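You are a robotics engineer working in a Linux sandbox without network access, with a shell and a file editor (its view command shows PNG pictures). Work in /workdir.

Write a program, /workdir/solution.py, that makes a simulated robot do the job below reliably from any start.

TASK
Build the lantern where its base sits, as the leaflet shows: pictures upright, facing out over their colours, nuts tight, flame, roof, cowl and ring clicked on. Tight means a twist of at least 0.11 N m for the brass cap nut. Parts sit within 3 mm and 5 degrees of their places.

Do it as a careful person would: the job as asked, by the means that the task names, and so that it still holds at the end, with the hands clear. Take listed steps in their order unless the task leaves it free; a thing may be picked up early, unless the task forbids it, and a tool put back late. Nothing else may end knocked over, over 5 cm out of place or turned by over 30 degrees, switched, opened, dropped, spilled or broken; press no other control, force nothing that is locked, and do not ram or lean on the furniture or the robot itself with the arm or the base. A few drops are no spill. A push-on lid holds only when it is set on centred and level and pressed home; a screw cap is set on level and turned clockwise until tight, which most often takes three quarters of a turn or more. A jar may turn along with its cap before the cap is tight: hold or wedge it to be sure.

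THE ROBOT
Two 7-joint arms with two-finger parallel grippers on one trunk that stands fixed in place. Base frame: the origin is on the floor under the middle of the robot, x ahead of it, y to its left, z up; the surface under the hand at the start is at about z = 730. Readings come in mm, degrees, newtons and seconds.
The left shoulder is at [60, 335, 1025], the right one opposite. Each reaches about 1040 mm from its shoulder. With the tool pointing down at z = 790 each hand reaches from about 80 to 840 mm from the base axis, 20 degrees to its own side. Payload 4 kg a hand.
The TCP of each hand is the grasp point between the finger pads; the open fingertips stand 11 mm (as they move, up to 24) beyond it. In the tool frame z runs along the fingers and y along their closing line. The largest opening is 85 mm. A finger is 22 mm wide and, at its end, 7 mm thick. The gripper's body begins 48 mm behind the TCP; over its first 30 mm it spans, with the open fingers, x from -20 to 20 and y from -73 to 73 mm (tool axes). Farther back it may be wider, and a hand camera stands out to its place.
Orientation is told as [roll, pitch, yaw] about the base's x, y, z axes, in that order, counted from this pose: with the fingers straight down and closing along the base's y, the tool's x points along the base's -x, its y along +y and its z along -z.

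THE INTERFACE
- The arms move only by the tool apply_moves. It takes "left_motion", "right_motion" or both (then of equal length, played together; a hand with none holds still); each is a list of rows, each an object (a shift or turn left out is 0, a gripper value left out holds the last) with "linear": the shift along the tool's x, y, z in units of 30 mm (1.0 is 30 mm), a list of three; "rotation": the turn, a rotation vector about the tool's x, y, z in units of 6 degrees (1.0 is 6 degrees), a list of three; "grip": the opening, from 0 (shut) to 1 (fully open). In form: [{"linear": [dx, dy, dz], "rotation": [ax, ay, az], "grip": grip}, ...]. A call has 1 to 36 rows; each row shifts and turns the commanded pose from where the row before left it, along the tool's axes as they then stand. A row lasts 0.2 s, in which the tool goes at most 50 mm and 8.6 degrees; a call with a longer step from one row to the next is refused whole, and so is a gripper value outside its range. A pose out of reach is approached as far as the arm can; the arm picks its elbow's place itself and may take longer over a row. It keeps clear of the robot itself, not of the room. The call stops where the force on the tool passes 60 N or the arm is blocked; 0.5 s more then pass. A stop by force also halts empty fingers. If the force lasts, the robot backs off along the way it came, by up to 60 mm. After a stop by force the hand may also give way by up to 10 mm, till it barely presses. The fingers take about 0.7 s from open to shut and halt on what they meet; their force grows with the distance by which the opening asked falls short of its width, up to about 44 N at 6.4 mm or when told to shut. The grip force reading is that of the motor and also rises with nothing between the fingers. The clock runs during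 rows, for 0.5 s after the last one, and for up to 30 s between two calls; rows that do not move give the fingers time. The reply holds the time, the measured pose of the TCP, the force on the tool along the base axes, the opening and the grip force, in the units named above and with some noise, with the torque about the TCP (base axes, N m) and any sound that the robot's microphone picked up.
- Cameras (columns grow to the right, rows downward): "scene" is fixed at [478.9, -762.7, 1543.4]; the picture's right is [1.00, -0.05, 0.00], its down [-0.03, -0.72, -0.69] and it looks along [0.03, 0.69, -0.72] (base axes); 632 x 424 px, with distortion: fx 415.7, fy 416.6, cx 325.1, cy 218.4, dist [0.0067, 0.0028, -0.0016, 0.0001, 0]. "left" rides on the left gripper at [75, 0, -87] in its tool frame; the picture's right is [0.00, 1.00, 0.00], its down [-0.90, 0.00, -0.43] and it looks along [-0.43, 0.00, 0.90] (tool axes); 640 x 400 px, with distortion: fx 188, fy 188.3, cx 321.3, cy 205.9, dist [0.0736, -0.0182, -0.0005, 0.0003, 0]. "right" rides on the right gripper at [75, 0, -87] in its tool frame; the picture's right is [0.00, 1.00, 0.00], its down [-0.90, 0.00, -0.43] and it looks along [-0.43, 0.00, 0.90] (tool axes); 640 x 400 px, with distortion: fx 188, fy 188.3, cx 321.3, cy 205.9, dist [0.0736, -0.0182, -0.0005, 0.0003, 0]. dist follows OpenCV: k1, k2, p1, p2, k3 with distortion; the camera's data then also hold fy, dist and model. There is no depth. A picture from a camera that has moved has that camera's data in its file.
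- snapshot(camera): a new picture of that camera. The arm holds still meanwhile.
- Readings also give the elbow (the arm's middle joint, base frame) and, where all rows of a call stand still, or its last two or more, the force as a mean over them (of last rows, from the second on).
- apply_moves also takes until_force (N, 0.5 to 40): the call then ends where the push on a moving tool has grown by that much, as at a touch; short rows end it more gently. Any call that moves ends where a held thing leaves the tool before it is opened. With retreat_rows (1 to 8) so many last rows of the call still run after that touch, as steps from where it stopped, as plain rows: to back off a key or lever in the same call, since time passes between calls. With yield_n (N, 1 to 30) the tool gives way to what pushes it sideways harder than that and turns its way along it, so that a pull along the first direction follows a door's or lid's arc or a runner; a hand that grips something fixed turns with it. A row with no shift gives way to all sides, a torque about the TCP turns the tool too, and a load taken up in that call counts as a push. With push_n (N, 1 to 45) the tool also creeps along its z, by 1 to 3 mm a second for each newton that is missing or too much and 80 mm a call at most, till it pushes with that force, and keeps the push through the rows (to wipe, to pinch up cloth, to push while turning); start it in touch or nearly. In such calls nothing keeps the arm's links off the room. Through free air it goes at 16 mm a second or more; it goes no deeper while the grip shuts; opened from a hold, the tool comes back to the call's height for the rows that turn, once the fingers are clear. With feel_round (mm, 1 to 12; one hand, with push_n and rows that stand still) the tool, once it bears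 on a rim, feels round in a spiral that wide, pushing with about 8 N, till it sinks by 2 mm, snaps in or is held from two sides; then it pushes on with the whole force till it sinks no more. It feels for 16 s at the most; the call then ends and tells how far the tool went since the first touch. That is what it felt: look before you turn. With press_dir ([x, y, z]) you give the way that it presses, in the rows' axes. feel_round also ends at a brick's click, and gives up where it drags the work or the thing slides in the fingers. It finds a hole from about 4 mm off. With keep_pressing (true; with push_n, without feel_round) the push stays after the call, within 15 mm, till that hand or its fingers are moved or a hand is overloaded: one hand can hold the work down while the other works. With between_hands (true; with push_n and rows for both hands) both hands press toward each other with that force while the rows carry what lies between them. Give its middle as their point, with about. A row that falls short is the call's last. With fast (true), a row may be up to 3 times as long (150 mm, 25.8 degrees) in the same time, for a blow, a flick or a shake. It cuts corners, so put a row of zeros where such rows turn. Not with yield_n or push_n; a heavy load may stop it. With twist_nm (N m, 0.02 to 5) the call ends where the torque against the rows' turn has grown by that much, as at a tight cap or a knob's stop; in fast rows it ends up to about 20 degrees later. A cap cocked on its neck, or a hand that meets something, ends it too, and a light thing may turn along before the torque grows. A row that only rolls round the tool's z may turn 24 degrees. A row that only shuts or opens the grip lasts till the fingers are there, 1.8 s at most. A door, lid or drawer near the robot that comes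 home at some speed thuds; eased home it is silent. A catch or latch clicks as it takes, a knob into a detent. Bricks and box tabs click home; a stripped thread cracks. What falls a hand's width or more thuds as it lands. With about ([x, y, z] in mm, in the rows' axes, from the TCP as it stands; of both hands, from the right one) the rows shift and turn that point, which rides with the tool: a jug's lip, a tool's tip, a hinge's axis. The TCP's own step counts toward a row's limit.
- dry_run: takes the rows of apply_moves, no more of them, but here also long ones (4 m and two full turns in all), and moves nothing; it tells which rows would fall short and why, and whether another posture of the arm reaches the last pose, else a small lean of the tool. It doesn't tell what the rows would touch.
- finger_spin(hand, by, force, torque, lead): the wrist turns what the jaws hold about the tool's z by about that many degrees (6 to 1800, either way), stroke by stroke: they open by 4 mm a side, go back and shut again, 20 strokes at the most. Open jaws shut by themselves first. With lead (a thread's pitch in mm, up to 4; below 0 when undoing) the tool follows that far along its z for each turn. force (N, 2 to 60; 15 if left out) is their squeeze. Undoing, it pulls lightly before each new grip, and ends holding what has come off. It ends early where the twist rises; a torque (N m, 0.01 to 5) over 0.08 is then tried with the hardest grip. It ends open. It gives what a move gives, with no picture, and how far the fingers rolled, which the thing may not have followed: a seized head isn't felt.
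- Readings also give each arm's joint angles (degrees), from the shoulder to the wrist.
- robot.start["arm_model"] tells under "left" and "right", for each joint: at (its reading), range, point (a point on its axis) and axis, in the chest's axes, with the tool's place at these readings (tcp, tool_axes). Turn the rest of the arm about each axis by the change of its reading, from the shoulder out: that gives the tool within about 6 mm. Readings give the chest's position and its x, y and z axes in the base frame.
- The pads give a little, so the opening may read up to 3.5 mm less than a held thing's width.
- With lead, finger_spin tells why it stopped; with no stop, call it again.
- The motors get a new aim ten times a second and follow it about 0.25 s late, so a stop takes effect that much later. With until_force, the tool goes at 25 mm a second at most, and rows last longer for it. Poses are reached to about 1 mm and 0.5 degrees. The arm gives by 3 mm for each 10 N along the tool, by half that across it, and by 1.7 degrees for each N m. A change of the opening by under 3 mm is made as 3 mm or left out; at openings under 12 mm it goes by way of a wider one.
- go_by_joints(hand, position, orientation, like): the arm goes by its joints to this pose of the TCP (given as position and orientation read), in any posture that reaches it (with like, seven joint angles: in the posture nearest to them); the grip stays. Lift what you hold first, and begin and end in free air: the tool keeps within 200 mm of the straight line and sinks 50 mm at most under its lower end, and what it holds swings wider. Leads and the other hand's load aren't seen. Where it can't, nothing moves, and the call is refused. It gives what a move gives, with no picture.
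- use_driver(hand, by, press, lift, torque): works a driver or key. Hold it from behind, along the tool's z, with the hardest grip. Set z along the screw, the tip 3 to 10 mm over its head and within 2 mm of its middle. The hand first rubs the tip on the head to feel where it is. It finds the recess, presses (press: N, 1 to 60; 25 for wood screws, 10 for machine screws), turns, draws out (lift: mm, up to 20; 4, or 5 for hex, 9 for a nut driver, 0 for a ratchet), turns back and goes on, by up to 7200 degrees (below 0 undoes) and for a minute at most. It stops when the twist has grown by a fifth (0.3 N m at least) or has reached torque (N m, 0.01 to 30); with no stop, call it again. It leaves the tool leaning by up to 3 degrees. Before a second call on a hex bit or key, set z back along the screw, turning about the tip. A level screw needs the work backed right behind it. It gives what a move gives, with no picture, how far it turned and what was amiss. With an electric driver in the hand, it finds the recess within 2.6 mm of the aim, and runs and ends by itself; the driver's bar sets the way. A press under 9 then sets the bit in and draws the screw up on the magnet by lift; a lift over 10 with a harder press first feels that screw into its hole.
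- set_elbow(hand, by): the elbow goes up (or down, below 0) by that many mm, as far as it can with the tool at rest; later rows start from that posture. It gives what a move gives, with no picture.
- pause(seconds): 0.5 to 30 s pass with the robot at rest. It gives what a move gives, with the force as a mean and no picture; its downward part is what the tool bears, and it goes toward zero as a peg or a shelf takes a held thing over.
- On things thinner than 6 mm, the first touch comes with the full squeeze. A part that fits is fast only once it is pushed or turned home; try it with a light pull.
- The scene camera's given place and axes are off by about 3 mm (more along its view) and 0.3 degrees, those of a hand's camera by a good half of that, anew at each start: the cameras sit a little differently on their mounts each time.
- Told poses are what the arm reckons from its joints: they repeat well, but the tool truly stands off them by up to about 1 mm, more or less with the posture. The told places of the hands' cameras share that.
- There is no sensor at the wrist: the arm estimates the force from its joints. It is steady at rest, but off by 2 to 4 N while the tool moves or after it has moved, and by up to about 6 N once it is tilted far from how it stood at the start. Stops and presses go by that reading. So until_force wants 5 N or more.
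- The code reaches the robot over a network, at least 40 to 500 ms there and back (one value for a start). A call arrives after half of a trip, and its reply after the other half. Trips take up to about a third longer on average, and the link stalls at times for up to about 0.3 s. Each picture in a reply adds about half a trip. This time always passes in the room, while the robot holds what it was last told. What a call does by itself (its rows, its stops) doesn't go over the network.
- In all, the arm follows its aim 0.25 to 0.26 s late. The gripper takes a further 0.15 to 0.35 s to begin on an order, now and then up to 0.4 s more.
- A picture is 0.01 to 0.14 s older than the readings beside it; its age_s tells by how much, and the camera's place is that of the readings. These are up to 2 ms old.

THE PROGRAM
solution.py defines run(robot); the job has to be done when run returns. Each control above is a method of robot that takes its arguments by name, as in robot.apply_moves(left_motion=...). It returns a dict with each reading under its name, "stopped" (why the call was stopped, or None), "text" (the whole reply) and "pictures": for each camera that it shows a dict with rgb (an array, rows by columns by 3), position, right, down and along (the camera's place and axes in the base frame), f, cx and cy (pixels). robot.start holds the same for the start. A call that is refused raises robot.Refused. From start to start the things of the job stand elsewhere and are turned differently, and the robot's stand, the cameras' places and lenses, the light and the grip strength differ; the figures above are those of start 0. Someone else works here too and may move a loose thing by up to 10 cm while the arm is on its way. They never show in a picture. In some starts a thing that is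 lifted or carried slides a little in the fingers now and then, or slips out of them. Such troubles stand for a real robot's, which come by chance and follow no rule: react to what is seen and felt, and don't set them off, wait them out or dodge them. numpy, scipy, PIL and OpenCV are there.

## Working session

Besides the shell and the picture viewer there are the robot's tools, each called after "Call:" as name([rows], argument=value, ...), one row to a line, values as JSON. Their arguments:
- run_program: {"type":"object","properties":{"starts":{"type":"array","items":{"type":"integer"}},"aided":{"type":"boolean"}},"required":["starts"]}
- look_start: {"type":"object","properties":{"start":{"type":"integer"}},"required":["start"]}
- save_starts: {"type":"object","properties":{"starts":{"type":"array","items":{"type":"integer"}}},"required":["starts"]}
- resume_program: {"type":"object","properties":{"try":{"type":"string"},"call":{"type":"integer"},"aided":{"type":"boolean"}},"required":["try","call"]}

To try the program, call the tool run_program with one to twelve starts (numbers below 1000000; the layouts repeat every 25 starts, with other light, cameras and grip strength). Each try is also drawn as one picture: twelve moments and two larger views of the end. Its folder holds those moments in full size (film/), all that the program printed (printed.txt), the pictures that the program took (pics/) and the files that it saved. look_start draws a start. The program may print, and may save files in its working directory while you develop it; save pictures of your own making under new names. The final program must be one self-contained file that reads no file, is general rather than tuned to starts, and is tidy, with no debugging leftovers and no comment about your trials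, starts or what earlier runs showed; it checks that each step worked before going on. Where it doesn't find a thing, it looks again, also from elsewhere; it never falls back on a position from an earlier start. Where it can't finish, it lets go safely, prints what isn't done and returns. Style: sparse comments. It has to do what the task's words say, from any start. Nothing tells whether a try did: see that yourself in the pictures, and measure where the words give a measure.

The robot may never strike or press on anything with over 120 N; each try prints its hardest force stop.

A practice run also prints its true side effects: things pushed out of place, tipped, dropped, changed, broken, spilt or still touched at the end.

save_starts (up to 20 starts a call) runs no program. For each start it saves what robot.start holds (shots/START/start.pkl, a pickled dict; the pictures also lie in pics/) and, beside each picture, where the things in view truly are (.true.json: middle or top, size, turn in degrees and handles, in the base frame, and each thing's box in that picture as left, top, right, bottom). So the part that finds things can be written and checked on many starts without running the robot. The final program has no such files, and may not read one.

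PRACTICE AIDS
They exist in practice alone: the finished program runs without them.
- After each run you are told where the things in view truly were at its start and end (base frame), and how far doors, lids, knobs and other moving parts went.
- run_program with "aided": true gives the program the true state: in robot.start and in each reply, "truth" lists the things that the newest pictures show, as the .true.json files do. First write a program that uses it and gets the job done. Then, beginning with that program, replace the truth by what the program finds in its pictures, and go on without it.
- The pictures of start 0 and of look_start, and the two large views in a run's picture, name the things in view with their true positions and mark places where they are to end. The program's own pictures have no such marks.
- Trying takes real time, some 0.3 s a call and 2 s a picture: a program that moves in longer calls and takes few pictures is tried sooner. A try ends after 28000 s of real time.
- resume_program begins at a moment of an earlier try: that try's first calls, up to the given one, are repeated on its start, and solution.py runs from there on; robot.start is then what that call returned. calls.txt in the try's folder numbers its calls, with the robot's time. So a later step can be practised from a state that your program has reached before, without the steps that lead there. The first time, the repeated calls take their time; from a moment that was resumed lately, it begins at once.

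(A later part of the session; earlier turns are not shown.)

```bash
cd /workdir && ls src tools dev exp && wc -l src/*.py && cat src/a_*.py src/d_*.py
```

```text
dev:
log.py

exp:
drop.py
e1.py
e2.py
e3.py
e4.py
e5.py
e6.py
e7.py
e8.py
lib0.py
lib1.py
x14.py
x17.py

src:
a_geometry.py
b_hand.py
c_parts.py
d_view.py
e_find.py
f_arm.py
g_plan.py
h_build.py

tools:
all.sh
cal0.py
cal1.py
cal_start0.pkl
cam.py
chk.py
conf.py
det.py
dev.py
ed.py
ev.sh
fake.py
flips.py
found0.pkl
found1.pkl
found10.pkl
found11.pkl
found12.pkl
found13.pkl
found14.pkl
found15.pkl
found16.pkl
found17.pkl
found18.pkl
found19.pkl
found2.pkl
found20.pkl
found21.pkl
found22.pkl
found23.pkl
found24.pkl
found3.pkl
found4.pkl
found5.pkl
found6.pkl
found7.pkl
found8.pkl
found9.pkl
held.py
heldtest.py
lg.sh
meas.py
mk.sh
moved.py
pl.py
pv.py
sights.py
slides.py
smoke.py
sv.py
tries.py
truth.py
w.sh
why.py
  289 src/a_geometry.py
   50 src/b_hand.py
  148 src/c_parts.py
  243 src/d_view.py
  243 src/e_find.py
  229 src/f_arm.py
  231 src/g_plan.py
  500 src/h_build.py
 1933 total
"""Builds the printed lantern with two arms and their hand cameras. Units: mm, degrees, N."""
import contextlib
import functools
import heapq
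import itertools
import re

import cv2
import numpy as np
from scipy import ndimage
from scipy.spatial import cKDTree
from scipy.spatial.transform import Rotation

X, Y, Z = np.eye(3)
norm = np.linalg.norm


# ---------------------------------------------------------------- poses

def turn(vector):
    """Pose of a rotation given as a rotation vector in degrees."""
    pose = np.eye(4)
    pose[:3, :3] = cv2.Rodrigues(np.radians(np.asarray(vector, float)))[0]
    return pose


def shift(*vector):
    pose = np.eye(4)
    pose[:3, 3] = np.ravel(vector)
    return pose


def inverse(pose):
    result = np.eye(4)
    result[:3, :3] = pose[:3, :3].T
    result[:3, 3] = -pose[:3, 3] @ pose[:3, :3]
    return result


def carry(pose, points):
    return np.asarray(points, float) @ pose[:3, :3].T + pose[:3, 3]


def local(pose, points):
    return (np.asarray(points, float) - pose[:3, 3]) @ pose[:3, :3]


def carry_all(poses, points):
    return points @ poses[:, :3, :3].transpose(0, 2, 1) + poses[:, None, :3, 3]


def coordinates(pose, points):
    """Local x, y and z of many points, as three rows."""
    return pose[:3, :3].T @ points.T - (pose[:3, 3] @ pose[:3, :3])[:, None]


def rotation_vector(pose):
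    return np.degrees(Rotation.from_matrix(pose[:3, :3]).as_rotvec())


def nudge(step):
    return shift(step[:3]) @ turn(step[3:])


def combined(*families):
    """All products of one pose from each family."""
    return functools.reduce(lambda a, b: (np.asarray(a)[:, None] @ b).reshape(-1, 4, 4), families)


def apart(a, b):
    """Distance and angle between two poses."""
    cosine = (np.sum(a[:3, :3] * b[:3, :3]) - 1) / 2
    return norm(a[:3, 3] - b[:3, 3]), np.degrees(np.arccos(np.clip(cosine, -1, 1)))


def unit(vector):
    return vector / np.maximum(norm(vector, axis=-1, keepdims=True), 1e-9)


def angle(a, b):
    return np.degrees(np.arccos(np.clip(unit(a) @ unit(b), -1, 1)))


def swing(a, b):
    """Rotation vector of the shortest turn from direction a to direction b."""
    axis = np.cross(a, b)
    if norm(axis) < 1e-9:
        axis = np.cross(a, X if abs(unit(a)[0]) < 0.9 else Y)
    return unit(axis) * angle(a, b)


def bearing(vector):
    return np.degrees(np.arctan2(vector[1], vector[0]))


def towards(degrees):
    return np.array([np.cos(np.radians(degrees)), np.sin(np.radians(degrees)), 0.0])


def multiples(low, high, step):
    return step * np.arange(np.ceil(low / step), np.floor(high / step) + 1)


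def spaced(a, b, step):
    """Middles of equal pieces, about `step` long, of the stretch from a to b."""
    a, b = np.asarray(a, float), np.asarray(b, float)
    count = max(1, int(round(norm(b - a) / step)))
    return a + np.multiply.outer((np.arange(count) + 0.5) / count, b - a)


# ---------------------------------------------------------------- shapes

def join(pieces):
    pieces = [(np.zeros((0, 3)), np.zeros((0, 3)))] + list(pieces)
    return np.vstack([p for p, _ in pieces]), np.vstack([t for _, t in pieces])


def line(a, b, step=2.5):
    """Points and tangents along a straight edge."""
    points = spaced(a, b, step)
    return points, np.tile(unit(np.subtract(b, a)), (len(points), 1))


def circle(radius, centre, step=2.5):
    arcs = np.linspace(0, 2 * np.pi, 4 * max(3, int(np.pi * radius / step / 2)), endpoint=False)
    cos, sin = np.cos(arcs), np.sin(arcs)
    return radius * np.c_[cos, sin, 0 * cos] + centre, np.c_[-sin, cos, 0 * cos]


class Box:
    def __init__(self, low, high, pose=np.eye(4), spacing=(4, 4, 4)):
        self.half, self.spacing = np.abs(np.subtract(high, low)) / 2, spacing
        self.pose = pose @ shift(np.add(low, high) / 2)
        self.hulls = [carry(self.pose, list(itertools.product(*zip(-self.half, self.half))))]

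    def distance(self, points):
        beyond = np.abs(coordinates(self.pose, points)) - self.half[:, None]
        return norm(np.maximum(beyond, 0), axis=0) + np.minimum(beyond.max(0), 0)

    def contour(self, eye):
        edges = []
        for axis, a, b in itertools.product(range(3), (-1, 1), (-1, 1)):
            ends = [carry(self.pose, np.roll([end, a, b], axis) * self.half) for end in (-1, 1)]
            edges.append(line(*ends, self.spacing[axis]))
        return join(edges)

    def surface(self, step):
        ticks = [np.linspace(-h, h, int(np.ceil(2 * h / step)) + 1) for h in self.half]
        grid = np.stack(np.meshgrid(*ticks), -1).reshape(-1, 3)
        return carry(self.pose, grid[(np.abs(grid) > self.half - 1e-6).any(1)])


class Drum(Box):
    """The cylinder about z that fills a box, for quick distances."""

    def distance(self, points):
        x, y, z = coordinates(self.pose, points)
        return np.maximum(np.hypot(x, y) - self.half[0], np.abs(z) - self.half[2])


class Lathe:
    """Solid of revolution about z with a closed, counter-clockwise (radius, height) profile."""

    def __init__(self, profile, pose=np.eye(4), smooth=()):
        self.corners, self.pose, self.smooth = np.array(profile, float), pose, smooth
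        self.sides = [(a, b) for a, b in zip(self.corners, np.roll(self.corners, -1, 0)) if a[0] + b[0] > 0]
        self.hulls = [carry(pose, join(circle(r, z * Z, 6) for r, z in side)[0])
                      for side in self.sides if side[1][1] > side[0][1]]

    def distance(self, points):
        x, y, z = coordinates(self.pose, points)
        r = np.hypot(x, y)
        nearest, inside = np.full(r.shape, np.inf), np.zeros(r.shape, bool)
        for a, b in self.sides:
            (dr, dz), pr, pz = b - a, r - a[0], z - a[1]
            along = np.clip((pr * dr + pz * dz) / (dr * dr + dz * dz), 0, 1)
            nearest = np.minimum(nearest, np.hypot(pr - along * dr, pz - along * dz))
            if dz:
                inside ^= ((a[1] > z) != (b[1] > z)) & (pr < pz * dr / dz)
        return np.where(inside, -nearest, nearest)

    def contour(self, eye):
        eye = local(self.pose, eye)
        reach, facing = max(np.hypot(*eye[:2]), 1e-6), bearing(eye)
        slopes = np.roll(self.corners, -1, 0) - self.corners
        edges = []
        for i, (r, z) in enumerate(self.corners):
            if r:
                points, tangents = circle(r, z * Z, 2)
                out = points[:, :2] @ eye[:2] / r - r
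                before, after = (dz * out > dr * (eye[2] - z) for dr, dz in slopes[[i - 1, i]])
                shows = before ^ after if i in self.smooth else before | after
                edges.append((points[shows], tangents[shows]))
        for a, b in self.sides:
            dr, dz = b - a
            grazing = (a[0] + dr / dz * (eye[2] - a[1])) / reach if dz else np.inf
            if abs(grazing) < 1:
                for sign in (-1, 1):
                    out = towards(facing + sign * np.degrees(np.arccos(grazing)))
                    edges.append(line(a[0] * out + a[1] * Z, b[0] * out + b[1] * Z, 1.8))
        points, tangents = join(edges)
        return carry(self.pose, points), tangents @ self.pose[:3, :3].T

    def surface(self, step):
        rings = [c for a, b in self.sides for c in np.linspace(a, b, int(norm(b - a) / step) + 1, endpoint=False)]
        return carry(self.pose, join(circle(r, z * Z, step) for r, z in rings + [self.corners[-1]])[0])


class Plate(Box):
    """Box with a round hole along z."""

    def __init__(self, low, high, hole):
        super().__init__(low, high)
        self.hole = hole

    def distance(self, points):
        return np.maximum(super().distance(points), self.hole - np.hypot(*coordinates(self.pose, points)[:2]))

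    def rims(self, step):
        return [circle(self.hole, self.pose[:3, 3] + side * self.half[2] * Z, step) for side in (-1, 1)]

    def contour(self, eye):
        return join([super().contour(eye)] + self.rims(4))

    def surface(self, step):
        points = super().surface(step)
        return np.vstack([points[self.distance(points) < 0.01], join(self.rims(step))[0]])


class Hoop:
    """Round wire bent to a circle about z."""

    def __init__(self, radius, wire, pose):
        self.radius, self.wire, self.pose = radius, wire, pose
        cuts = [carry(pose, [(radius + wire * r) * towards(a) + wire * z * Z for r, z, _ in circle(1, 0 * Z)[0][::2]])
                for a in range(0, 361, 15)]
        self.hulls = [np.vstack(pair) for pair in zip(cuts, cuts[1:])]

    def distance(self, points):
        x, y, z = coordinates(self.pose, points)
        return np.hypot(np.hypot(x, y) - self.radius, z) - self.wire

    def contour(self, eye):
        core, tangents = circle(self.radius, 0 * Z)
        core, tangents = carry(self.pose, core), tangents @ self.pose[:3, :3].T
        out = self.wire * unit(np.cross(tangents, core - eye))
        return join([(core + out, tangents), (core - out, tangents)])

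    def surface(self, step):
        return np.vstack([hull[:len(hull) // 2] for hull in self.hulls])


class Shape:
    """Union of solids, with further edges that show on their faces."""

    def __init__(self, *solids, marks=()):
        self.solids, self.marks = solids, join(marks)
        self.hulls = [hull for solid in solids for hull in solid.hulls]
        self.corners = np.vstack(self.hulls)
        self.half = np.ptp(self.corners, axis=0) / 2
        self.centre = self.corners.min(0) + self.half
        self.radius = norm(self.corners - self.centre, axis=1).max()

    def distance(self, points):
        return np.min([solid.distance(points) for solid in self.solids], 0)

    def contour(self, eye):
        return join([solid.contour(eye) for solid in self.solids] + [self.marks])

    def points(self):
        return np.vstack([solid.surface(5 if self.radius < 150 else 14) for solid in self.solids])

    def hides(self, eye, points, margin):
        """Which sight lines from the points to the eye come nearer to the shape than `margin`."""
        span, ways = norm(eye - points, axis=1), unit(eye - points)
        closest = np.sum((self.centre - points) * ways, 1)
        miss = norm(points + closest[:, None] * ways - self.centre, axis=1)
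        chord = np.sqrt(np.maximum((self.radius + 3) ** 2 - miss ** 2, 0))
        gone, end = np.maximum(closest - chord, 1.0), np.minimum(closest + chord, span)
        hidden = np.zeros(len(points), bool)
        for _ in range(60):
            live = np.flatnonzero(~hidden & (gone < end))
            if not len(live):
                break
            room = self.distance(points[live] + gone[live, None] * ways[live]) - margin
            hidden[live] = room < 0
            gone[live] += np.maximum(room, 0.6 + 0.03 * gone[live])
        return hidden


# ---------------------------------------------------------------- pictures

class View:
    """A picture and the place of its camera; a hand's calibration applies to all its pictures."""

    def __init__(self, picture, arm=None):
        self.rgb, self.arm = picture['rgb'].astype(np.float32), arm
        self.focal = np.array([picture['f'], picture.get('fy', picture['f'])])
        self.middle = np.array([picture['cx'], picture['cy']])
        self.distortion = picture.get('dist', np.zeros(5))
        self.told = shift(picture['position'])
        self.told[:3, :3] = np.transpose([picture['right'], picture['down'], picture['along']])
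        self.offset = np.zeros(3)
        self.free = np.ones(self.rgb.shape[:2], np.float32)
        if arm:
            self.on_tool = inverse(arm.pose) @ shift(arm.bias) @ self.told
            self.free -= self.silhouette([Thing(finger_shape(round(arm.gap)), arm.pose)], 3)

    @property
    def pose(self):
        return shift(self.arm.bias + self.offset) @ self.told @ self.arm.mount if self.arm else self.told

    @property
    def eye(self):
        return self.pose[:3, 3]

    def tint(self):
        """Logarithms of red over green, of green over blue and of green."""
        red, green, blue = cv2.split(np.log(cv2.GaussianBlur(self.rgb, (0, 0), 0.7) + 4))
        return np.dstack([red - green, green - blue, green])

    def grain(self):
        return cv2.GaussianBlur(grain(self.tint), (0, 0), 1) * self.free[..., None]

    def project(self, points, pose=None):
        points = local(self.pose if pose is None else pose, points)
        x, y = np.moveaxis(points[..., :2] / np.maximum(points[..., 2:], 1.0), -1, 0)
        k1, k2, p1, p2, k3 = self.distortion
        r = np.minimum(x * x + y * y, 3.6)
        scale = 1 + r * (k1 + r * (k2 + r * k3)) + 2 * (p1 * np.clip(y, -2, 2) + p2 * np.clip(x, -2, 2))
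        return np.stack([x * scale + p2 * r, y * scale + p1 * r], -1) * self.focal + self.middle

    def scale(self, point):
        """Pixels to a millimetre at a point."""
        return self.focal[0] / max(local(self.pose, point)[2], 30)

    def shows(self, points):
        return sample(self.free, self.project(points)) > 0.99

    def silhouette(self, things, grow):
        hulls = [self.project(carry(thing.pose, hull)) for thing in things for hull in thing.shape.hulls]
        return cv2.dilate(fill(hulls, self.rgb.shape[:2]), np.ones((2 * grow + 1,) * 2, np.uint8))

    def agreement(self, points, tangents, poses):
        """For each of many poses, how well the picture's edges run along these."""
        pixels = self.project(carry_all(poses, points))
        along = unit(self.project(carry_all(poses, points + tangents)) - pixels)
        return np.sum(sample(self.grain, pixels) * doubled(along), (1, 2))


def doubled(tangents):
    x, y = np.moveaxis(tangents, -1, 0)
    return np.stack([y * y - x * x, -2 * x * y], -1)


def grain(tint):
    """The edges' normals with their angles doubled, so that their sense does not count."""
    along_y, along_x = np.gradient(cv2.GaussianBlur(tint, (0, 0), 0.8) * np.float32((2, 2.5, 1)), axis=(0, 1))
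    xx, xy, yy = (np.sum(a * b, 2) for a, b in [(along_x, along_x), (along_x, along_y), (along_y, along_y)])
    return np.dstack([xx - yy, 2 * xy]) / (cv2.dilate(xx + yy, None) + 0.0006)[..., None]


def sample(image, pixels, method=cv2.INTER_LINEAR):
    grid = np.clip(pixels, -9, 9999).astype(np.float32).reshape(len(pixels), -1, 2)
    return cv2.remap(image, grid, None, method).reshape(pixels.shape[:-1] + image.shape[2:])


def fill(hulls, size):
    mask = np.zeros(size, np.float32)
    for hull in hulls:
        corners = np.round(np.clip(hull, -9999, 9999) * 8).astype(np.int32)
        cv2.fillConvexPoly(mask, cv2.convexHull(corners), 1.0, shift=3)
    return mask


def plane(low, high, step, height):
    """Grid of points on a level plane, with x along its rows."""
    x, y = np.meshgrid(*(np.arange(a, b + step / 2, step) for a, b in zip(low, high)))
    return np.stack([x, y, np.full(x.shape, float(height))], -1)


# ---------------------------------------------------------------- fitting edges

def steps(profiles):
    return norm(ndimage.gaussian_filter1d(profiles, 1.5, axis=1, order=1), axis=2) * 2


def ridges(profiles):
    return -ndimage.gaussian_filter1d(profiles.min(2), 2, axis=1, order=2) * 4


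def search(view, pixels, tangents, reach, response):
    """Offset across each edge point to the likeliest edge within reach, and that edge's strength."""
    normals = tangents[:, ::-1] * (-1, 1)
    offsets = np.arange(-np.ceil(reach) - 3, np.ceil(reach) + 3.1, 0.5)
    across = pixels[:, None] + offsets[:, None] * normals[:, None]
    strength = response(sum(sample(view.rgb, across + k * tangents[:, None], cv2.INTER_CUBIC) for k in (-1, 0, 1)) / 3)
    left, here, right = strength[:, :-2], strength[:, 1:-1], strength[:, 2:]
    found = offsets[1:-1] + 0.25 * (left - right) / np.minimum(left - 2 * here + right, -1e-6)
    peaks = np.where((here >= left) & (here > right) & (here > 2.5) & (np.abs(found) <= reach), here, 0)
    best = np.arange(len(pixels)), np.argmax(np.sqrt(peaks) / (1 + (found / reach) ** 2), axis=1)
    return normals, np.where(peaks[best] > 0, found[best], 0), peaks[best]


def solve_edges(tracks, spread, reaches, trust):
    """Parameters that lay the tracked edges on those pictured, and how well the pictures bear them out.

    A track holds a view, points, tangents, a response, the pixels to a millimetre
    and a function from the parameters and points to pixels.
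    """
    values, prior = np.zeros(len(spread)), np.diag(np.square(1 / np.asarray(spread, float)))
    support = [0.0]
    for reach in reaches:
        hessian, gradient, support = prior.copy(), -prior @ values, []
        for view, points, tangents, response, scale, project in tracks:
            pixels, span = project(values, points), max(1.5, reach * scale)
            along = unit(project(values, points + 0.1 * tangents) - pixels)
            normals, misses, strengths = search(view, pixels, along, span, response)
            slopes = np.transpose([np.sum((project(values + step, points) - pixels) * normals, 1) / 0.01
                                   for step in 0.01 * np.eye(len(values))])
            clear = strengths / (strengths + 4)
            weights = clear / (1 + (3.5 * misses / span) ** 2) * trust / max(len(points), 40)
            hessian += slopes.T @ (slopes * weights[:, None])
            gradient += slopes.T @ (misses * weights)
            support += list(clear / (1 + (misses / max(0.6, 0.4 * scale)) ** 2))
        values += np.linalg.solve(hessian, gradient)
    return values, np.sum(support) / (len(support) + 10)


def unscreened(view, points, screens):
    shown = view.shows(points)
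    for screen in screens:
        shown[shown] = ~screen.hides(view.eye, points[shown], 0.3)
    return shown


def visible_edges(view, shape, pose, others=()):
    eye = local(pose, view.eye)
    points, tangents = shape.contour(eye)
    shown = unscreened(view, carry(pose, points), others) & (shape.distance(points) > -0.2)
    shown[shown] = ~shape.hides(eye, points[shown], -0.15)
    return points[shown], tangents[shown]


def fit(shape, pose, views, spread, reach=3.0, frame=None, others=()):
    """Refines a pose by the shape's edges; `spread` is its doubt along and about the axes of `frame`."""
    frame = shift(carry(pose, shape.centre)) if frame is None else frame
    start = inverse(frame) @ pose

    def moved(values):
        return frame @ nudge(values) @ start

    tracks = []
    for view in views:
        points, tangents = visible_edges(view, shape, pose, others)
        if len(points) > 5:
            tracks.append((view, points, tangents, steps, view.scale(carry(pose, points.mean(0))),
                           lambda values, points, view=view: view.project(carry(moved(values), points))))
    values, support = solve_edges(tracks, spread, np.geomspace(reach, 0.8, 7), 100)
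    return moved(values), support


def colouring(kind, pose, views, others):
    """How far the pixels that the part would cover at this pose have its colour."""
    points = carry(pose, kind.coloured.points[::1 + len(kind.coloured.points) // 150])
    tints = [sample(view.tint, view.project(points))[unscreened(view, points, others)] - view.arm.grey for view in views]
    return np.sum(np.minimum(likeness(kind.colour, np.vstack(tints)), 1)) / (sum(map(len, tints)) + 1)


def shortlist(shape, poses, scores, count, gap):
    """The best poses that differ by more than `gap` somewhere on the shape."""
    corners = carry_all(poses, shape.centre + shape.half * [(1, 1, 1), (1, -1, -1), (-1, 1, -1)])
    chosen, scores = [], np.array(scores, float)
    for _ in range(count):
        best = np.argmax(scores)
        chosen.append(poses[best])
        scores[norm(corners - corners[best], axis=2).max(1) <= gap] = -np.inf
    return chosen


def refit(kind, pose, views, others, frame, moves):
    """The part's pose and its support: at `pose`, unless the views show that it has made one of the moves."""
    def rated(guess, spread, margin):
        fitted, support = fit(kind, guess, views, spread, 3.5, frame, others)
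        return support + 0.3 * colouring(kind, fitted, views, others) - margin, fitted, support

    poses = frame @ moves @ inverse(frame) @ pose
    scores = np.zeros(len(poses))
    for view in views:
        points, tangents = visible_edges(view, kind, pose, others)
        if len(points):
            scores += view.agreement(points[::1 + len(points) // 80], tangents[::1 + len(points) // 80], poses)
    firm, loose = (1, 0.3, 0.3, 0.2, 0.4, 0.3), (1.5, 0.3, 1.5, 0.2, 1.5, 0.3)
    results = [rated(pose, firm, 0), rated(pose, loose, 0.03)]
    results += [rated(guess, loose, 0.08) for guess in shortlist(kind, poses, scores, 14, 3)]
    return max(results, key=lambda result: result[0])[1:]


@functools.lru_cache(None)
def slides(kind):
    """The ways in which a part can slide, pivot and droop between the pads."""
    size = min(kind.radius / 75, 1)
    sideways = [shift(x * X) for x in multiples(-0.6 * kind.half[0], 0.6 * kind.half[0], 1.3 + size)]
    drops = [shift(z * Z) for z in multiples(-30 * np.sqrt(size), 10 * size, 1.3 + size / 2)]
    pivots = [turn(tilt * Y) for tilt in multiples(-45, 45, 2 / size)]
    droops = [turn((x, y, 0)) for x, y in itertools.product(multiples(-12, 12, 2 / size), repeat=2)]
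    return np.vstack([combined(sideways, drops, pivots), combined(drops, droops)])


def calibrate(views, site):
    """Mount error of a hand's camera and the base's pose as that hand finds it."""
    on_tool = np.mean([view.on_tool for view in views], 0)

    def placed(values):
        return shift(values[6:9]) @ site @ turn(values[9] * Z)

    tracks = []
    for view in views:
        tracks.append((view, *PAD_EDGES, steps, 1.2,
                       lambda values, points, view=view: view.project(points, on_tool @ nudge(values[:6]))))
        for (points, tangents), response in (BASE_BORDERS, ridges), (BASE_EDGES, steps):
            shown = view.shows(carry(site, points))
            if shown.any():
                tracks.append((view, points[shown], tangents[shown], response, view.scale(site[:3, 3]),
                               lambda values, points, view=view:
                               view.project(carry(placed(values), points), view.told @ nudge(values[:6]))))
    spread, reaches = [2, 2, 3, 0.2, 0.2, 0.2, 9, 9, 9, 5], [7, 6, 6, 5, 5, 4, 3, 2, 1, 1, 1]
    values, support = solve_edges(tracks, spread, reaches, 100)
    return nudge(values[:6]), placed(values), support
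```

```bash
cd /workdir && cat src/b_*.py src/c_*.py src/e_*.py
```

```text
# ---------------------------------------------------------------- the hand

FULL_GAP = 85.0
CAMERA_AT = np.array([75.0, 0.0, -87.0])
DOWN = np.diag([-1.0, 1.0, -1.0, 1.0])
PAD_EDGES = join(line(np.multiply(a, (1, side, 1)), np.multiply(b, (1, side, 1)), step) for side in (-1, 1)
                 for a, b, step in [((-11, 42.6, -20), (-11, 42.6, 5), 3), ((-8, 42.6, 11), (7, 42.6, 11), 3),
                                    ((8.5, 44.5, 10), (8.5, 48, 10), 0.5)])


def fingertip(gap):
    """How far the fingertips stand beyond the TCP at this opening."""
    return np.sqrt(57.15 ** 2 - (gap / 2 - 4.9) ** 2) - 33.0


def link(a, b, half_width, half_thickness):
    dy, dz = np.subtract(b, a)
    pose = shift(0, *a) @ turn(X * np.degrees(np.arctan2(-dy, dz)))
    return Box((-half_width, -half_thickness, -4), (half_width, half_thickness, np.hypot(dy, dz) + 4.5), pose)


@functools.lru_cache(None)
def finger_shape(gap):
    tip, half = fingertip(gap), gap / 2
    closing = np.radians(41.1) - np.arcsin((half - 4.9) / 57.15)
    knee = np.array([30.6 + 31.7 * np.cos(closing - 0.12), -83.5 + 31.7 * np.sin(closing - 0.12)])
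    solids = [Box((-16, -20, -70), (16, 20, -48)), Box((-21, -40, -100), (21, 40, -58))]
    for s in (-1, 1):
        solids += [Box((-11, s * half, tip - 38), (11, s * (half + 7.5), tip)),
                   Box((-7.5, s * (half + 2), tip - 45), (7.5, s * (half + 13.5), tip - 8)),
                   link((s * (half + 8), tip - 45), (s * (half + 25), tip - 51), 13.5, 6.5),
                   link((s * 13, -77), (s * (half + 7.8), tip - 45), 19.5, 6.5),
                   link(knee * (s, 1), (s * (half + 25), tip - 51), 13.5, 6.5),
                   link((s * 30.6, -83.5), knee * (s, 1), 13.5, 7)]
    return Shape(*solids)


WRIST_BOXES = (Drum((-42, -42, -160), (42, 42, -98)),
               Drum((-46, -46, -350), (46, 46, -160)),
               Box((-60, -18, -125), (-36, 18, -84)),
               Box((40, -47, -192), (86, 47, -133)),
               Box((35, -12, -122), (70, 12, -100)),
               Box((-18, -18, -30), (18, 18, 1), shift(CAMERA_AT) @ turn(-25.5 * Y)))


@functools.lru_cache(None)
def hand_shape(gap):
    return Shape(*finger_shape(gap).solids, *WRIST_BOXES)


# ---------------------------------------------------------------- the kit
# Places are told from the middle of the base's top, with x towards the blue mark.

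QUARTERS = [turn(90 * k * Z) for k in range(4)]
TABLE, BOARD = -29.0, -20.0
BOARD_LOW, BOARD_HIGH = np.array([-200.0, -370.0]), np.array([140.0, 370.0])
ROD, ROD_TOP, THREAD, PITCH = 55.0, 136.5, 5.3, 0.8
STRIPE = 11.6
CORNERS = [(ROD, -ROD), (ROD, ROD), (-ROD, -ROD), (-ROD, ROD)]


def fourfold(edges):
    points, tangents = join(edges)
    return [(carry(quarter, points), carry(quarter, tangents)) for quarter in QUARTERS]


def outline(corners, step):
    return [line(a, b, step) for a, b in zip(corners, corners[1:])]


def cylinder(radius, low, high, x=0, y=0):
    return Lathe([(0, low), (radius, low), (radius, high), (0, high)], shift(x, y, 0))


class Pinch:
    """Where the fingers find a part `width` wide: along the `span` of each stance's z, every `spin` degrees."""

    def __init__(self, width, span, spin=10, stances=(np.eye(4),), clearance=1.4):
        self.width, self.span, self.stances, self.clearance = width, span, stances, clearance
        self.spins = np.array([turn(degrees * Z) for degrees in range(0, 360, spin)])


class Kind(Shape):
    """A sort of part with its foot at z = 0. It looks the same `folds` times about z and can rest at the `tilts`."""

    def __init__(self, *solids, colour, pinch, tilts, folds=36, pinches_lying=(), plain=(), marks=(), reversible=False):
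        super().__init__(*solids, *plain, marks=marks)
        self.colour, self.coloured, self.tilts, self.folds = colour, Shape(*solids), tilts, folds
        self.pinch, self.pinches_lying, self.foot = pinch, pinches_lying or [pinch], self.hulls[0][:, 1].max()
        self.repeats = [turn(360 / folds * k * Z) for k in range(folds)]
        self.flips = [np.eye(4), shift(2 * self.centre) @ turn(180 * X)][:1 + reversible]


CUP = Kind(Lathe([(0, 0), (24, 0), (24, 23), (19.5, 23), (19.5, 4), (0, 4)]),
           colour='brass', pinch=Pinch(48, (0, 23)), tilts=(0, 90, 180))
BODY = Kind(Lathe([(0, 0), (19, 0), (19, 40), (13.3, 40), (13.3, 4), (0, 4)]),
            colour='cream', pinch=Pinch(38, (0, 40)), tilts=(0, 90, 180))
BATTERY = Kind(cylinder(13, 0, 34.5), plain=[cylinder(13, 34.5, 48.5), cylinder(4, 48, 50)],
               colour='blue', pinch=Pinch(26, (0, 48.5)), tilts=(0, 90))
FLAME = Kind(Lathe([(13.3, 0), (19, 0), (19, 23), (0, 23), (0, 17), (13.3, 17)]),
             plain=[Lathe([(0, 22), (3.2, 22), (3.2, 26), (5.7, 32), (0.6, 47), (0, 47)], smooth=(2, 3, 4))],
             colour='cream', pinch=Pinch(38, (0, 23)), tilts=(0, 90, 128))
POST = Kind(Box((-10, -10, 0), (10, 10, 126), spacing=(1.7, 1.7, 9)),
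            marks=[circle(3.1, 126 * Z)] + fourfold(
                outline([(10, 2.3, 126), (6, 2.3, 126), (6, -2.3, 126), (10, -2.3, 126)], 2)
                + [line((10, y, 0), (10, y, 126), 12) for y in (-2.3, 2.3)]),
            colour='wood', pinch=Pinch(20, (100, 126), 90), tilts=(0, 90), folds=4, reversible=True,
            pinches_lying=[Pinch(20, (100, 126), 90, [shift(-z * Z) for z in (0, 25, 50)])])
PANEL = Kind(Box((-48, -1.5, 0), (48, 1.5, 116)), colour='cream', tilts=(0,), folds=1,
             marks=[line((-48, 1.5, z), (48, 1.5, z), 4) for z in (STRIPE, 116 - STRIPE)],
             pinch=Pinch(3, (86, 116), 180, [shift(x * X) for x in (0, -10, 10, -20, 20)]))
FRAME = Kind(Plate((-68, -68, 0), (68, 68, 8), 42), marks=fourfold([circle(3.5, (ROD, ROD, 8))]),
             colour='teal', pinch=Pinch(27, (0, 8), 90, [shift(y * Y) for y in (-54.5, 54.5)]), tilts=(0,), folds=4)
NUT = Kind(Lathe([(2.7, 0), (10.4, 0), (10.4, 13.2), (8.7, 17.3), (5.2, 19.1), (0, 19.7), (0, 11), (2.7, 11)],
                 smooth=(3, 4)),
           colour='brass', pinch=Pinch(20.8, (0, 13)), tilts=(0, 90, 180))
ROOF = Kind(Lathe([(0, 0), (41.5, 0), (41.5, 7.5), (52, 7.5), (52, 10), (19, 39.5), (19, 61), (12, 61), (12, 68.5),
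                   (0, 68.5)]),
            colour='copper', pinch=Pinch(38, (40, 61)), tilts=(0, 123))
COWL = Kind(Lathe([(12.3, 0), (25, 0), (25, 10), (19.4, 15.5), (9, 19.5), (0, 20), (0, 8), (12.3, 8)], smooth=(3, 4)),
            plain=[cylinder(3.2, 19, 28)], colour='teal', pinch=Pinch(50, (0, 10)), tilts=(0, 141))
RING = Kind(Lathe([(3.4, 0), (8.9, 0), (8.9, 15), (0, 15), (0, 9), (3.4, 9)]),
            Hoop(17.8, 2.1, shift(34 * Z) @ turn(90 * X)), colour='brass', tilts=(0, 100), folds=2,
            pinch=Pinch(4.4, (17, 54), 180),
            pinches_lying=[Pinch(40.4, (29, 37), 180, [turn(90 * Z)], -0.5), Pinch(17.8, (0, 15)),
                           Pinch(54.6, (-3, 3), 180, [shift(26 * Z) @ turn(100 * X) @ turn(90 * Y) @ flip
                                                      for flip in QUARTERS[::2]], -1)])

BASE = Shape(Box((-74, -74, BOARD), (74, 74, -8)), Plate((-74, -74, -12), (74, 74, 0), 24.5))
BASE_BORDERS = join(fourfold([line((59.9, -28, 0.65), (59.9, 28, 0.65), 4)]
                             + [line((63, y, 0.65), (69, y, 0.65), 2) for y in (-31.55, 31.55)]))
BASE_EDGES = join(fourfold([line((74, 38 * s, 0), (74, 70 * s, 0), 4) for s in (-1, 1)]))
RODS = [Shape(cylinder(2.5, -8, ROD_TOP, x, y)) for x, y in CORNERS]
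RACKS = [shift(x, y, BOARD) @ turn(90 * Z) for x in (-100, 5) for y in (190, 305)]
PEGS = [(100, y) for y in (155, 215, 275, 335)]
RAILS = [Shape(Box((x - 6, -370, BOARD), (x + 6, -200, -8))) for x in (30, 80)]
JIG = ([BASE, *RODS, *RAILS, Shape(cylinder(3, BOARD, BOARD + 9, -35, -135))]
       + [Shape(cylinder(2.6, BOARD, BOARD + 36, x, y)) for x, y in PEGS]
       + [Shape(Box((74, -30, BOARD), (83, 30, -8), quarter)) for quarter in QUARTERS]
       + [Shape(*(Box((-40, 2.5 * side, 0), (40, 14 * side, 18), rack) for side in (-1, 1))) for rack in RACKS])
FLOORS = [Shape(Box((*BOARD_LOW, TABLE), (*BOARD_HIGH, BOARD))), *RAILS, BASE]
MARKS = ('blue', 'magenta', 'green', 'orange')


class Thing:
    def __init__(self, shape, pose=None):
        self.shape, self.pose = shape, pose

    @property
    def centre(self):
        return carry(self.pose, self.shape.centre)

    def hides(self, eye, points, margin):
        return self.shape.hides(local(self.pose, eye), local(self.pose, points), margin)


class Part(Thing):
    """It first meets its mates `entry` above its seat, and ends with its lowest `sunk` out of the fingers' reach.

    A part that clicks has a `knob`: its width, and the height of the shoulder under it that the fingertips press on.
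    """

    def __init__(self, name, kind, seat, entry, sunk=0, mates=(), knob=None, stand=None, mark=None):
        super().__init__(kind, stand)
        self.name, self.seat, self.entry, self.sunk = name, seat, entry, sunk
        self.mates, self.knob, self.mark = list(mates), knob, mark
        self.certain = stand is not None
        self.inspected = self.astray = self.placed = self.done = False
        self.origin, self.detours, self.tried = None, 0, []

    @property
    def spot(self):
        return carry(self.pose, self.shape.coloured.centre)


def leaflet(site):
    """The parts in the order of the leaflet's steps."""
    def at(*place):
        return site @ shift(*place)

    cup = Part('candle cup', CUP, at(0, 0, -8), 8, sunk=8)
    body = Part('candle body', BODY, at(0, 0, -4), 19, sunk=19, mates=[cup])
    battery = Part('battery', BATTERY, at(0, 0, 0), 36, sunk=36, mates=[body])
    flame = Part('flame top', FLAME, at(0, 0, 36), 14, mates=[battery, body], knob=(11.4, 23))
    posts = [Part('post', POST, at(*corner, -8), ROD_TOP + 8, stand=at(*peg, BOARD)) for corner, peg in zip(CORNERS, PEGS)]
    panels = []
    for picture, mark in ('flower', 'magenta'), ('wave', 'blue'), ('sun', 'orange'), ('leaf', 'green'):
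        seat = site @ QUARTERS[MARKS.index(mark)] @ shift(ROD * X) @ turn(-90 * Z)
        beside = [post for post in posts if apart(post.seat, seat)[0] < 70]
        panels.append(Part(picture + ' panel', PANEL, seat, 118, mates=beside, mark=mark))
    frame = Part('top frame', FRAME, at(0, 0, 118), ROD_TOP - 118, sunk=-11, stand=at(55, -285, -8))
    nuts = [Part('cap nut', NUT, at(x, y, 126 + THREAD), ROD_TOP - 126 - THREAD, sunk=-4) for x, y in CORNERS]
    roof = Part('roof', ROOF, at(0, 0, 118.5), 7.5, mates=[frame], knob=(24, 61))
    cowl = Part('cowl', COWL, at(0, 0, 179.5), 7.5, mates=[roof], knob=(6.4, 20))
    ring = Part('ring', RING, at(0, 0, 199.5) @ turn(90 * Z), 8, mates=[cowl], knob=(4.4, 15))
    return [cup, body, battery, flame, *posts, *panels, frame, *nuts, roof, cowl, ring]


# ---------------------------------------------------------------- finding things

PAPER_TINT = (0, 0.07, 0)


def ramp(values, low, high):
    return np.clip((values - low) / (high - low), 0, 1)


def likeness(colour, tint):
    """How much each pixel looks like a colour, from its tint against the board's grey."""
    red, yellow, light = np.moveaxis(tint, -1, 0)
    return {'brass': lambda: ramp(yellow, 0.3, 0.6) * ramp(yellow - 1.3 * red, 0, 0.15),
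            'copper': lambda: ramp(red, 0.3, 0.45) * ramp(yellow, 0.1, 0.3) * ramp(1.5 * red - yellow, 0, 0.15),
            'cream': lambda: (2 * ramp(yellow + 0.3 * red + 0.15 * np.clip(light, -0.5, 0.2), 0, 0.2)
                              * ramp(-yellow, -0.55, -0.35)),
            'wood': lambda: ramp(yellow, 0.15, 0.3) * ramp(red, 0.1, 0.2),
            'teal': lambda: ramp(-red, 0.15, 0.4) * ramp(-np.abs(yellow), -0.35, -0.2),
            'blue': lambda: ramp(-yellow, 0.1, 0.35) * ramp(-red, -0.3, -0.1),
            'magenta': lambda: ramp(red, 0.2, 0.5) * ramp(-yellow, 0, 0.25),
            'green': lambda: ramp(-red, 0.05, 0.25) * ramp(yellow, 0.15, 0.35),
            'orange': lambda: ramp(red, 0.15, 0.35) * ramp(yellow, 0.45, 0.7)}[colour]().astype(np.float32)


def correlate(image, template):
    return cv2.matchTemplate(image, template, cv2.TM_CCORR)


def peak(scores):
    return np.unravel_index(np.argmax(scores), scores.shape)


def find_base(views, height):
    """Rough pose of the base from the four coloured marks round its teal top, or None."""
    step, best = 3.0, (0.4, None)
    grid = plane((300, -650), (1000, 650), step, height)
    around = plane((-84, -84), (84, 84), step, 0)
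    for view in views:
        tint, seen = sample(view.tint, view.project(grid)), view.shows(grid)
        if seen.sum() < 2000:
            continue
        tint -= np.median(tint[seen], 0)
        layers = [likeness(colour, tint) * seen for colour in MARKS + ('teal',)]
        for yaw in range(0, 360, 3):
            areas = [(np.abs(local(turn(yaw * Z) @ quarter, around) - 66 * X) < (5, 30, 1)).all(2) for quarter in QUARTERS]
            areas.append(norm(around, axis=2) < 56)
            scores = sum(correlate(layer, np.float32(area / area.sum())) for layer, area in zip(layers, areas)) / 5
            scores *= 1 if view.arm else 0.7
            if scores.max() > best[0]:
                best = scores.max(), shift(grid[peak(scores)] + (84, 84, 0)) @ turn(yaw * Z)
    return best[1]


class Patch:
    """A view laid flat on a level grid, without the pixels that known things explain."""

    def __init__(self, view, grid, known):
        self.view, self.grid, self.step = view, grid, grid[0, 1, 0] - grid[0, 0, 0]
        pixels = view.project(grid)
        self.tint = sample(view.tint, pixels) - np.float32(view.arm.grey)
        self.valid = np.float32(sample(view.free * (1 - view.silhouette(known, 1)), pixels) > 0.99)
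        self.grain = grain(self.tint) * self.valid[..., None]

    def flatten(self, points):
        eye, origin = self.view.eye, self.grid[0, 0]
        flat = eye + (points - eye) * (origin[2] - eye[2]) / np.minimum(points[:, 2:] - eye[2], -1)
        return (flat - origin)[:, :2] / self.step

    def contrast(self, colour, inside, band):
        """For each shift: the colour inside an outline less that round it, and the share of it in sight."""
        layer = likeness(colour, self.tint) * self.valid
        shares = [correlate(self.valid, area / (area.sum() + 1)) for area in (inside, band)]
        means = [correlate(layer, area / (area.sum() + 1)) / (share + 0.02) for area, share in zip((inside, band), shares)]
        share = np.maximum(shares[0] * shares[1], 0)
        return np.tanh(means[0] - means[1]) * share, share

    def match(self, kind, pose, play):
        """How well the part at this pose explains the patch, for each shift by up to `play` cells."""
        size = np.subtract(self.valid.shape, 2 * play)
        whole, inside = (fill([self.flatten(carry(pose, hull)) - play for hull in shape.hulls], size)
                         for shape in (kind, kind.coloured))
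        contrast, share = self.contrast(kind.colour, inside, cv2.dilate(whole, None, iterations=3) - whole)
        points, tangents = visible_edges(self.view, kind, pose)
        cells = self.flatten(carry(pose, points))
        columns, rows = np.clip(np.round(cells - play), 0, size[::-1] - 1).astype(int).T
        template = np.zeros((*size, 2), np.float32)
        template[rows, columns] = doubled(unit(self.flatten(carry(pose, points + tangents)) - cells))
        edges = correlate(self.grain, template) / (norm(template, axis=2).sum() + 15)
        return contrast + 2 * edges * np.sqrt(share), share


def disc(radius, size):
    return np.float32(norm(plane((-size, -size), (size, size), 1, 0), axis=2) <= radius)


def pooled(results):
    scores, shares = np.sum(results, 0)
    return scores / (shares + 0.25)


class Scene:
    """What is known to stand where."""

    def __init__(self, site):
        self.site = site
        self.jig = [Thing(shape, site) for shape in JIG]
        self.parts = leaflet(site)
        self.depth = BOARD_HIGH[0] + 30

    def known(self, without=None, near=None, within=0):
        things = self.jig + [part for part in self.parts if part is not without and part.pose is not None]
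        return [t for t in things if near is None or norm(t.centre - near) < within + t.shape.radius]

    def floor(self, points, grow=0):
        (x, y, _), height = np.moveaxis(local(self.site, points), -1, 0), TABLE
        for top in FLOORS:
            over = (abs(x - top.centre[0]) < top.half[0] + grow) & (abs(y - top.centre[1]) < top.half[1] + grow)
            height = np.where(over, top.centre[2] + top.half[2], height)
        return self.site[2, 3] + height

    def laid(self, kind, attitude, spot, floor=None):
        """Pose of a part with its middle over the spot, lowered till it touches."""
        pose = shift(spot) @ attitude @ shift(-kind.coloured.centre)
        points = carry(pose, kind.points)
        return shift(np.max((self.floor(points) if floor is None else floor) - points[:, 2]) * Z) @ pose

    def sightings(self, kind, views, count):
        """Spots where the views agree on a blob of the part's colour and size."""
        step, found = 3.0, []
        low, high = self.site[:2, 3] + (-290, -620), self.site[:2, 3] + (260, 500)
        radius = kind.foot / step
        size = int(radius) + 7
        inside, band = disc(0.8 * radius, size), disc(size, size) - disc(1.2 * radius + 1, size)
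        for height in TABLE, BOARD:
            grid = plane(low, high, step, self.site[2, 3] + height + min(kind.foot, 12))
            scores = pooled([Patch(view, grid, self.known()).contrast(kind.colour, inside, band) for view in views])
            tops = (scores == cv2.dilate(scores, np.ones((7, 7)))) & (scores > 0.12)
            found += zip(scores[tops], grid[size:-size, size:-size][tops])
        spots = []
        for _, spot in sorted(found, key=lambda sighting: -sighting[0]):
            if all(norm((spot - other)[:2]) > 15 for other in spots):
                spots.append(spot)
        return spots[:count]

    def recognise(self, part, views, spot, thorough=False):
        """Best score and pose for the part lying about at the spot; if thorough, it may lean on something."""
        kind, step = part.shape, 0.8 if part.shape is NUT else 1.3
        floors, play = set(self.floor(circle(kind.radius + 3, spot)[0])), int(max(20, kind.radius - kind.foot) / step)
        stances = list(itertools.product(kind.tilts, floors)) + [(tilt, None) for tilt in range(22, 170, 22) if thorough]
        if norm((spot - part.seat[:3, 3])[:2]) < 10:
            stances.append((0, part.seat[2, 3]))
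        half = step * (play + int(1.7 * kind.radius / step) + 6)
        known = self.known(part, spot, 250)
        patches = [Patch(view, plane(spot[:2] - half, spot[:2] + half, step, spot[2]), known) for view in views]
        guesses = []
        for tilt, floor in stances:
            tried = []
            for yaw in range(0, 360 if tilt % 180 else 360 // kind.folds, 24 if not floor else 15 if kind.radius < 30 else 8):
                pose = self.laid(kind, turn(yaw * Z) @ turn(tilt * X), spot, floor)
                scores = pooled([patch.match(kind, pose, play) for patch in patches])
                row, column = np.subtract(peak(scores), play)
                tried.append((scores.max(), bool(floor), shift(step * column, step * row, 0) @ pose))
            guesses += [b for a, b, c in zip(tried[-1:] + tried, tried, tried[1:] + tried) if b[0] >= max(a[0], c[0])]
        results = []
        for _, resting, pose in sorted(guesses, key=lambda guess: -guess[0] - 0.15 * guess[1])[:10 if thorough else 4]:
            for steady in {resting, len(floors) == 1 and not thorough}:
                spread = (3, 3, 0.4, 0.7, 0.7, 10) if steady else (3, 3, 3, 10, 10, 10)
                refined = pose
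                for reach in (3, 1.5) if steady else (4, 3, 1.5):
                    refined, support = fit(kind, refined, views, spread, reach, others=known)
                score = pooled([patch.match(kind, refined, 1) for patch in patches]).max()
                overturned = refined[2, 2] < -0.7 and kind in (CUP, BODY)
                corners = carry(refined, kind.corners)
                buried = np.max(self.floor(corners, -2) - corners[:, 2]) > 4 and apart(refined, part.seat)[0] > 8
                results.append((score / 4 + support / 2 + 0.03 * steady - 0.15 * (overturned or buried), refined))
        return max(results, key=lambda result: result[0])

    def clearest(self, views, spot, count):
        probes, known = circle(14, spot, 9)[0], self.known(None, spot, 250)

        def worth(view):
            unhidden = view.shows(probes) & (sample(view.silhouette(known, 0), view.project(probes)) < 0.5)
            return np.mean(unhidden) ** 2 / norm(view.eye - spot)
        return sorted(views, key=worth)[-count:]

    def discover(self, parts, views):
        """Gives the parts, all of one kind and unplaced, the likeliest poses that the views offer."""
        kind, results = parts[0].shape, []

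        def free(spot, poses):
            return all(norm((carry(pose, kind.centre) - spot)[:2]) > kind.radius + 3 for pose in poses)

        for spot in self.sightings(kind, views, len(parts) + 7):
            certain = [pose for score, pose in results if score > 0.6]
            if len(certain) < len(parts) and free(spot, certain):
                results.append(self.recognise(parts[0], self.clearest(views, spot, 3), spot))
        chosen = []
        for score, pose in sorted(results, key=lambda result: -result[0]):
            if score > 0.42 and free(carry(pose, kind.centre), chosen):
                chosen.append(pose)
        for part, pose in zip(parts, chosen):
            part.pose = pose
            self.depth = max(self.depth, local(self.site, part.centre)[0] + kind.radius + 20)

    def sort_panels(self, views):
        """Tells by their colours which panel stands in which rack and which way it faces, and whether that is plain."""
        panels = [part for part in self.parts if part.mark]
        screens = [Thing(PANEL, rack) for rack in RACKS]
        face = carry(turn(90 * X), plane((-42, 24), (42, 112), 4, -1.8).reshape(-1, 3))
        evidence = {}
        for (index, rack), flip in itertools.product(enumerate(RACKS), QUARTERS[::2]):
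            points, tints = carry(self.site @ rack @ flip, face), [np.zeros((200, 3))]
            for view in views:
                eye, flat = local(self.site, view.eye), local(self.site, points)
                if unit(local(rack @ flip, eye) - PANEL.centre)[1] > 0.2:
                    shown = view.shows(points) & ~np.any([screen.hides(eye, flat, -0.1) for screen in screens], 0)
                    tints.append(sample(view.tint, view.project(points))[shown] - view.arm.grey - PAPER_TINT)
            for panel in panels:
                amount = likeness(panel.mark, np.vstack(tints)).mean()
                if amount >= evidence.get((panel, index), (0,))[0]:
                    evidence[panel, index] = amount, self.site @ rack @ flip
        order = max(itertools.permutations(range(4)), key=lambda order: sum(evidence[k][0] for k in zip(panels, order)))
        for panel, index in zip(panels, order):
            amount, panel.pose = evidence[panel, index]
            panel.certain = amount > 0.012
        return all(panel.certain for panel in panels)

    def anchor(self, view, mates, screens):
        """Takes the arm's small error out of a view, by the base, its rods and the mates."""
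        screens = [thing for thing in screens if thing.shape is not BASE]
        edges = []
        for (points, tangents), response in (BASE_BORDERS, ridges), (BASE_EDGES, steps):
            shown = unscreened(view, carry(self.site, points), screens)
            edges.append((self.site, points[shown], tangents[shown], response))
        for thing in mates + [thing for thing in self.jig if thing.shape in RODS]:
            others = [screen for screen in screens if screen is not thing]
            edges.append((thing.pose, *visible_edges(view, thing.shape, thing.pose, others), steps))
        tracks = [(view, carry(pose, points), tangents @ pose[:3, :3].T, response, view.scale(carry(pose, points.mean(0))),
                   lambda values, points: view.project(points - values))
                  for pose, points, tangents, response in edges if len(points) > 5]
        view.offset = solve_edges(tracks, [0.6] * 3, [2.5, 2, 1.5, 1, 1], 60)[0]
```

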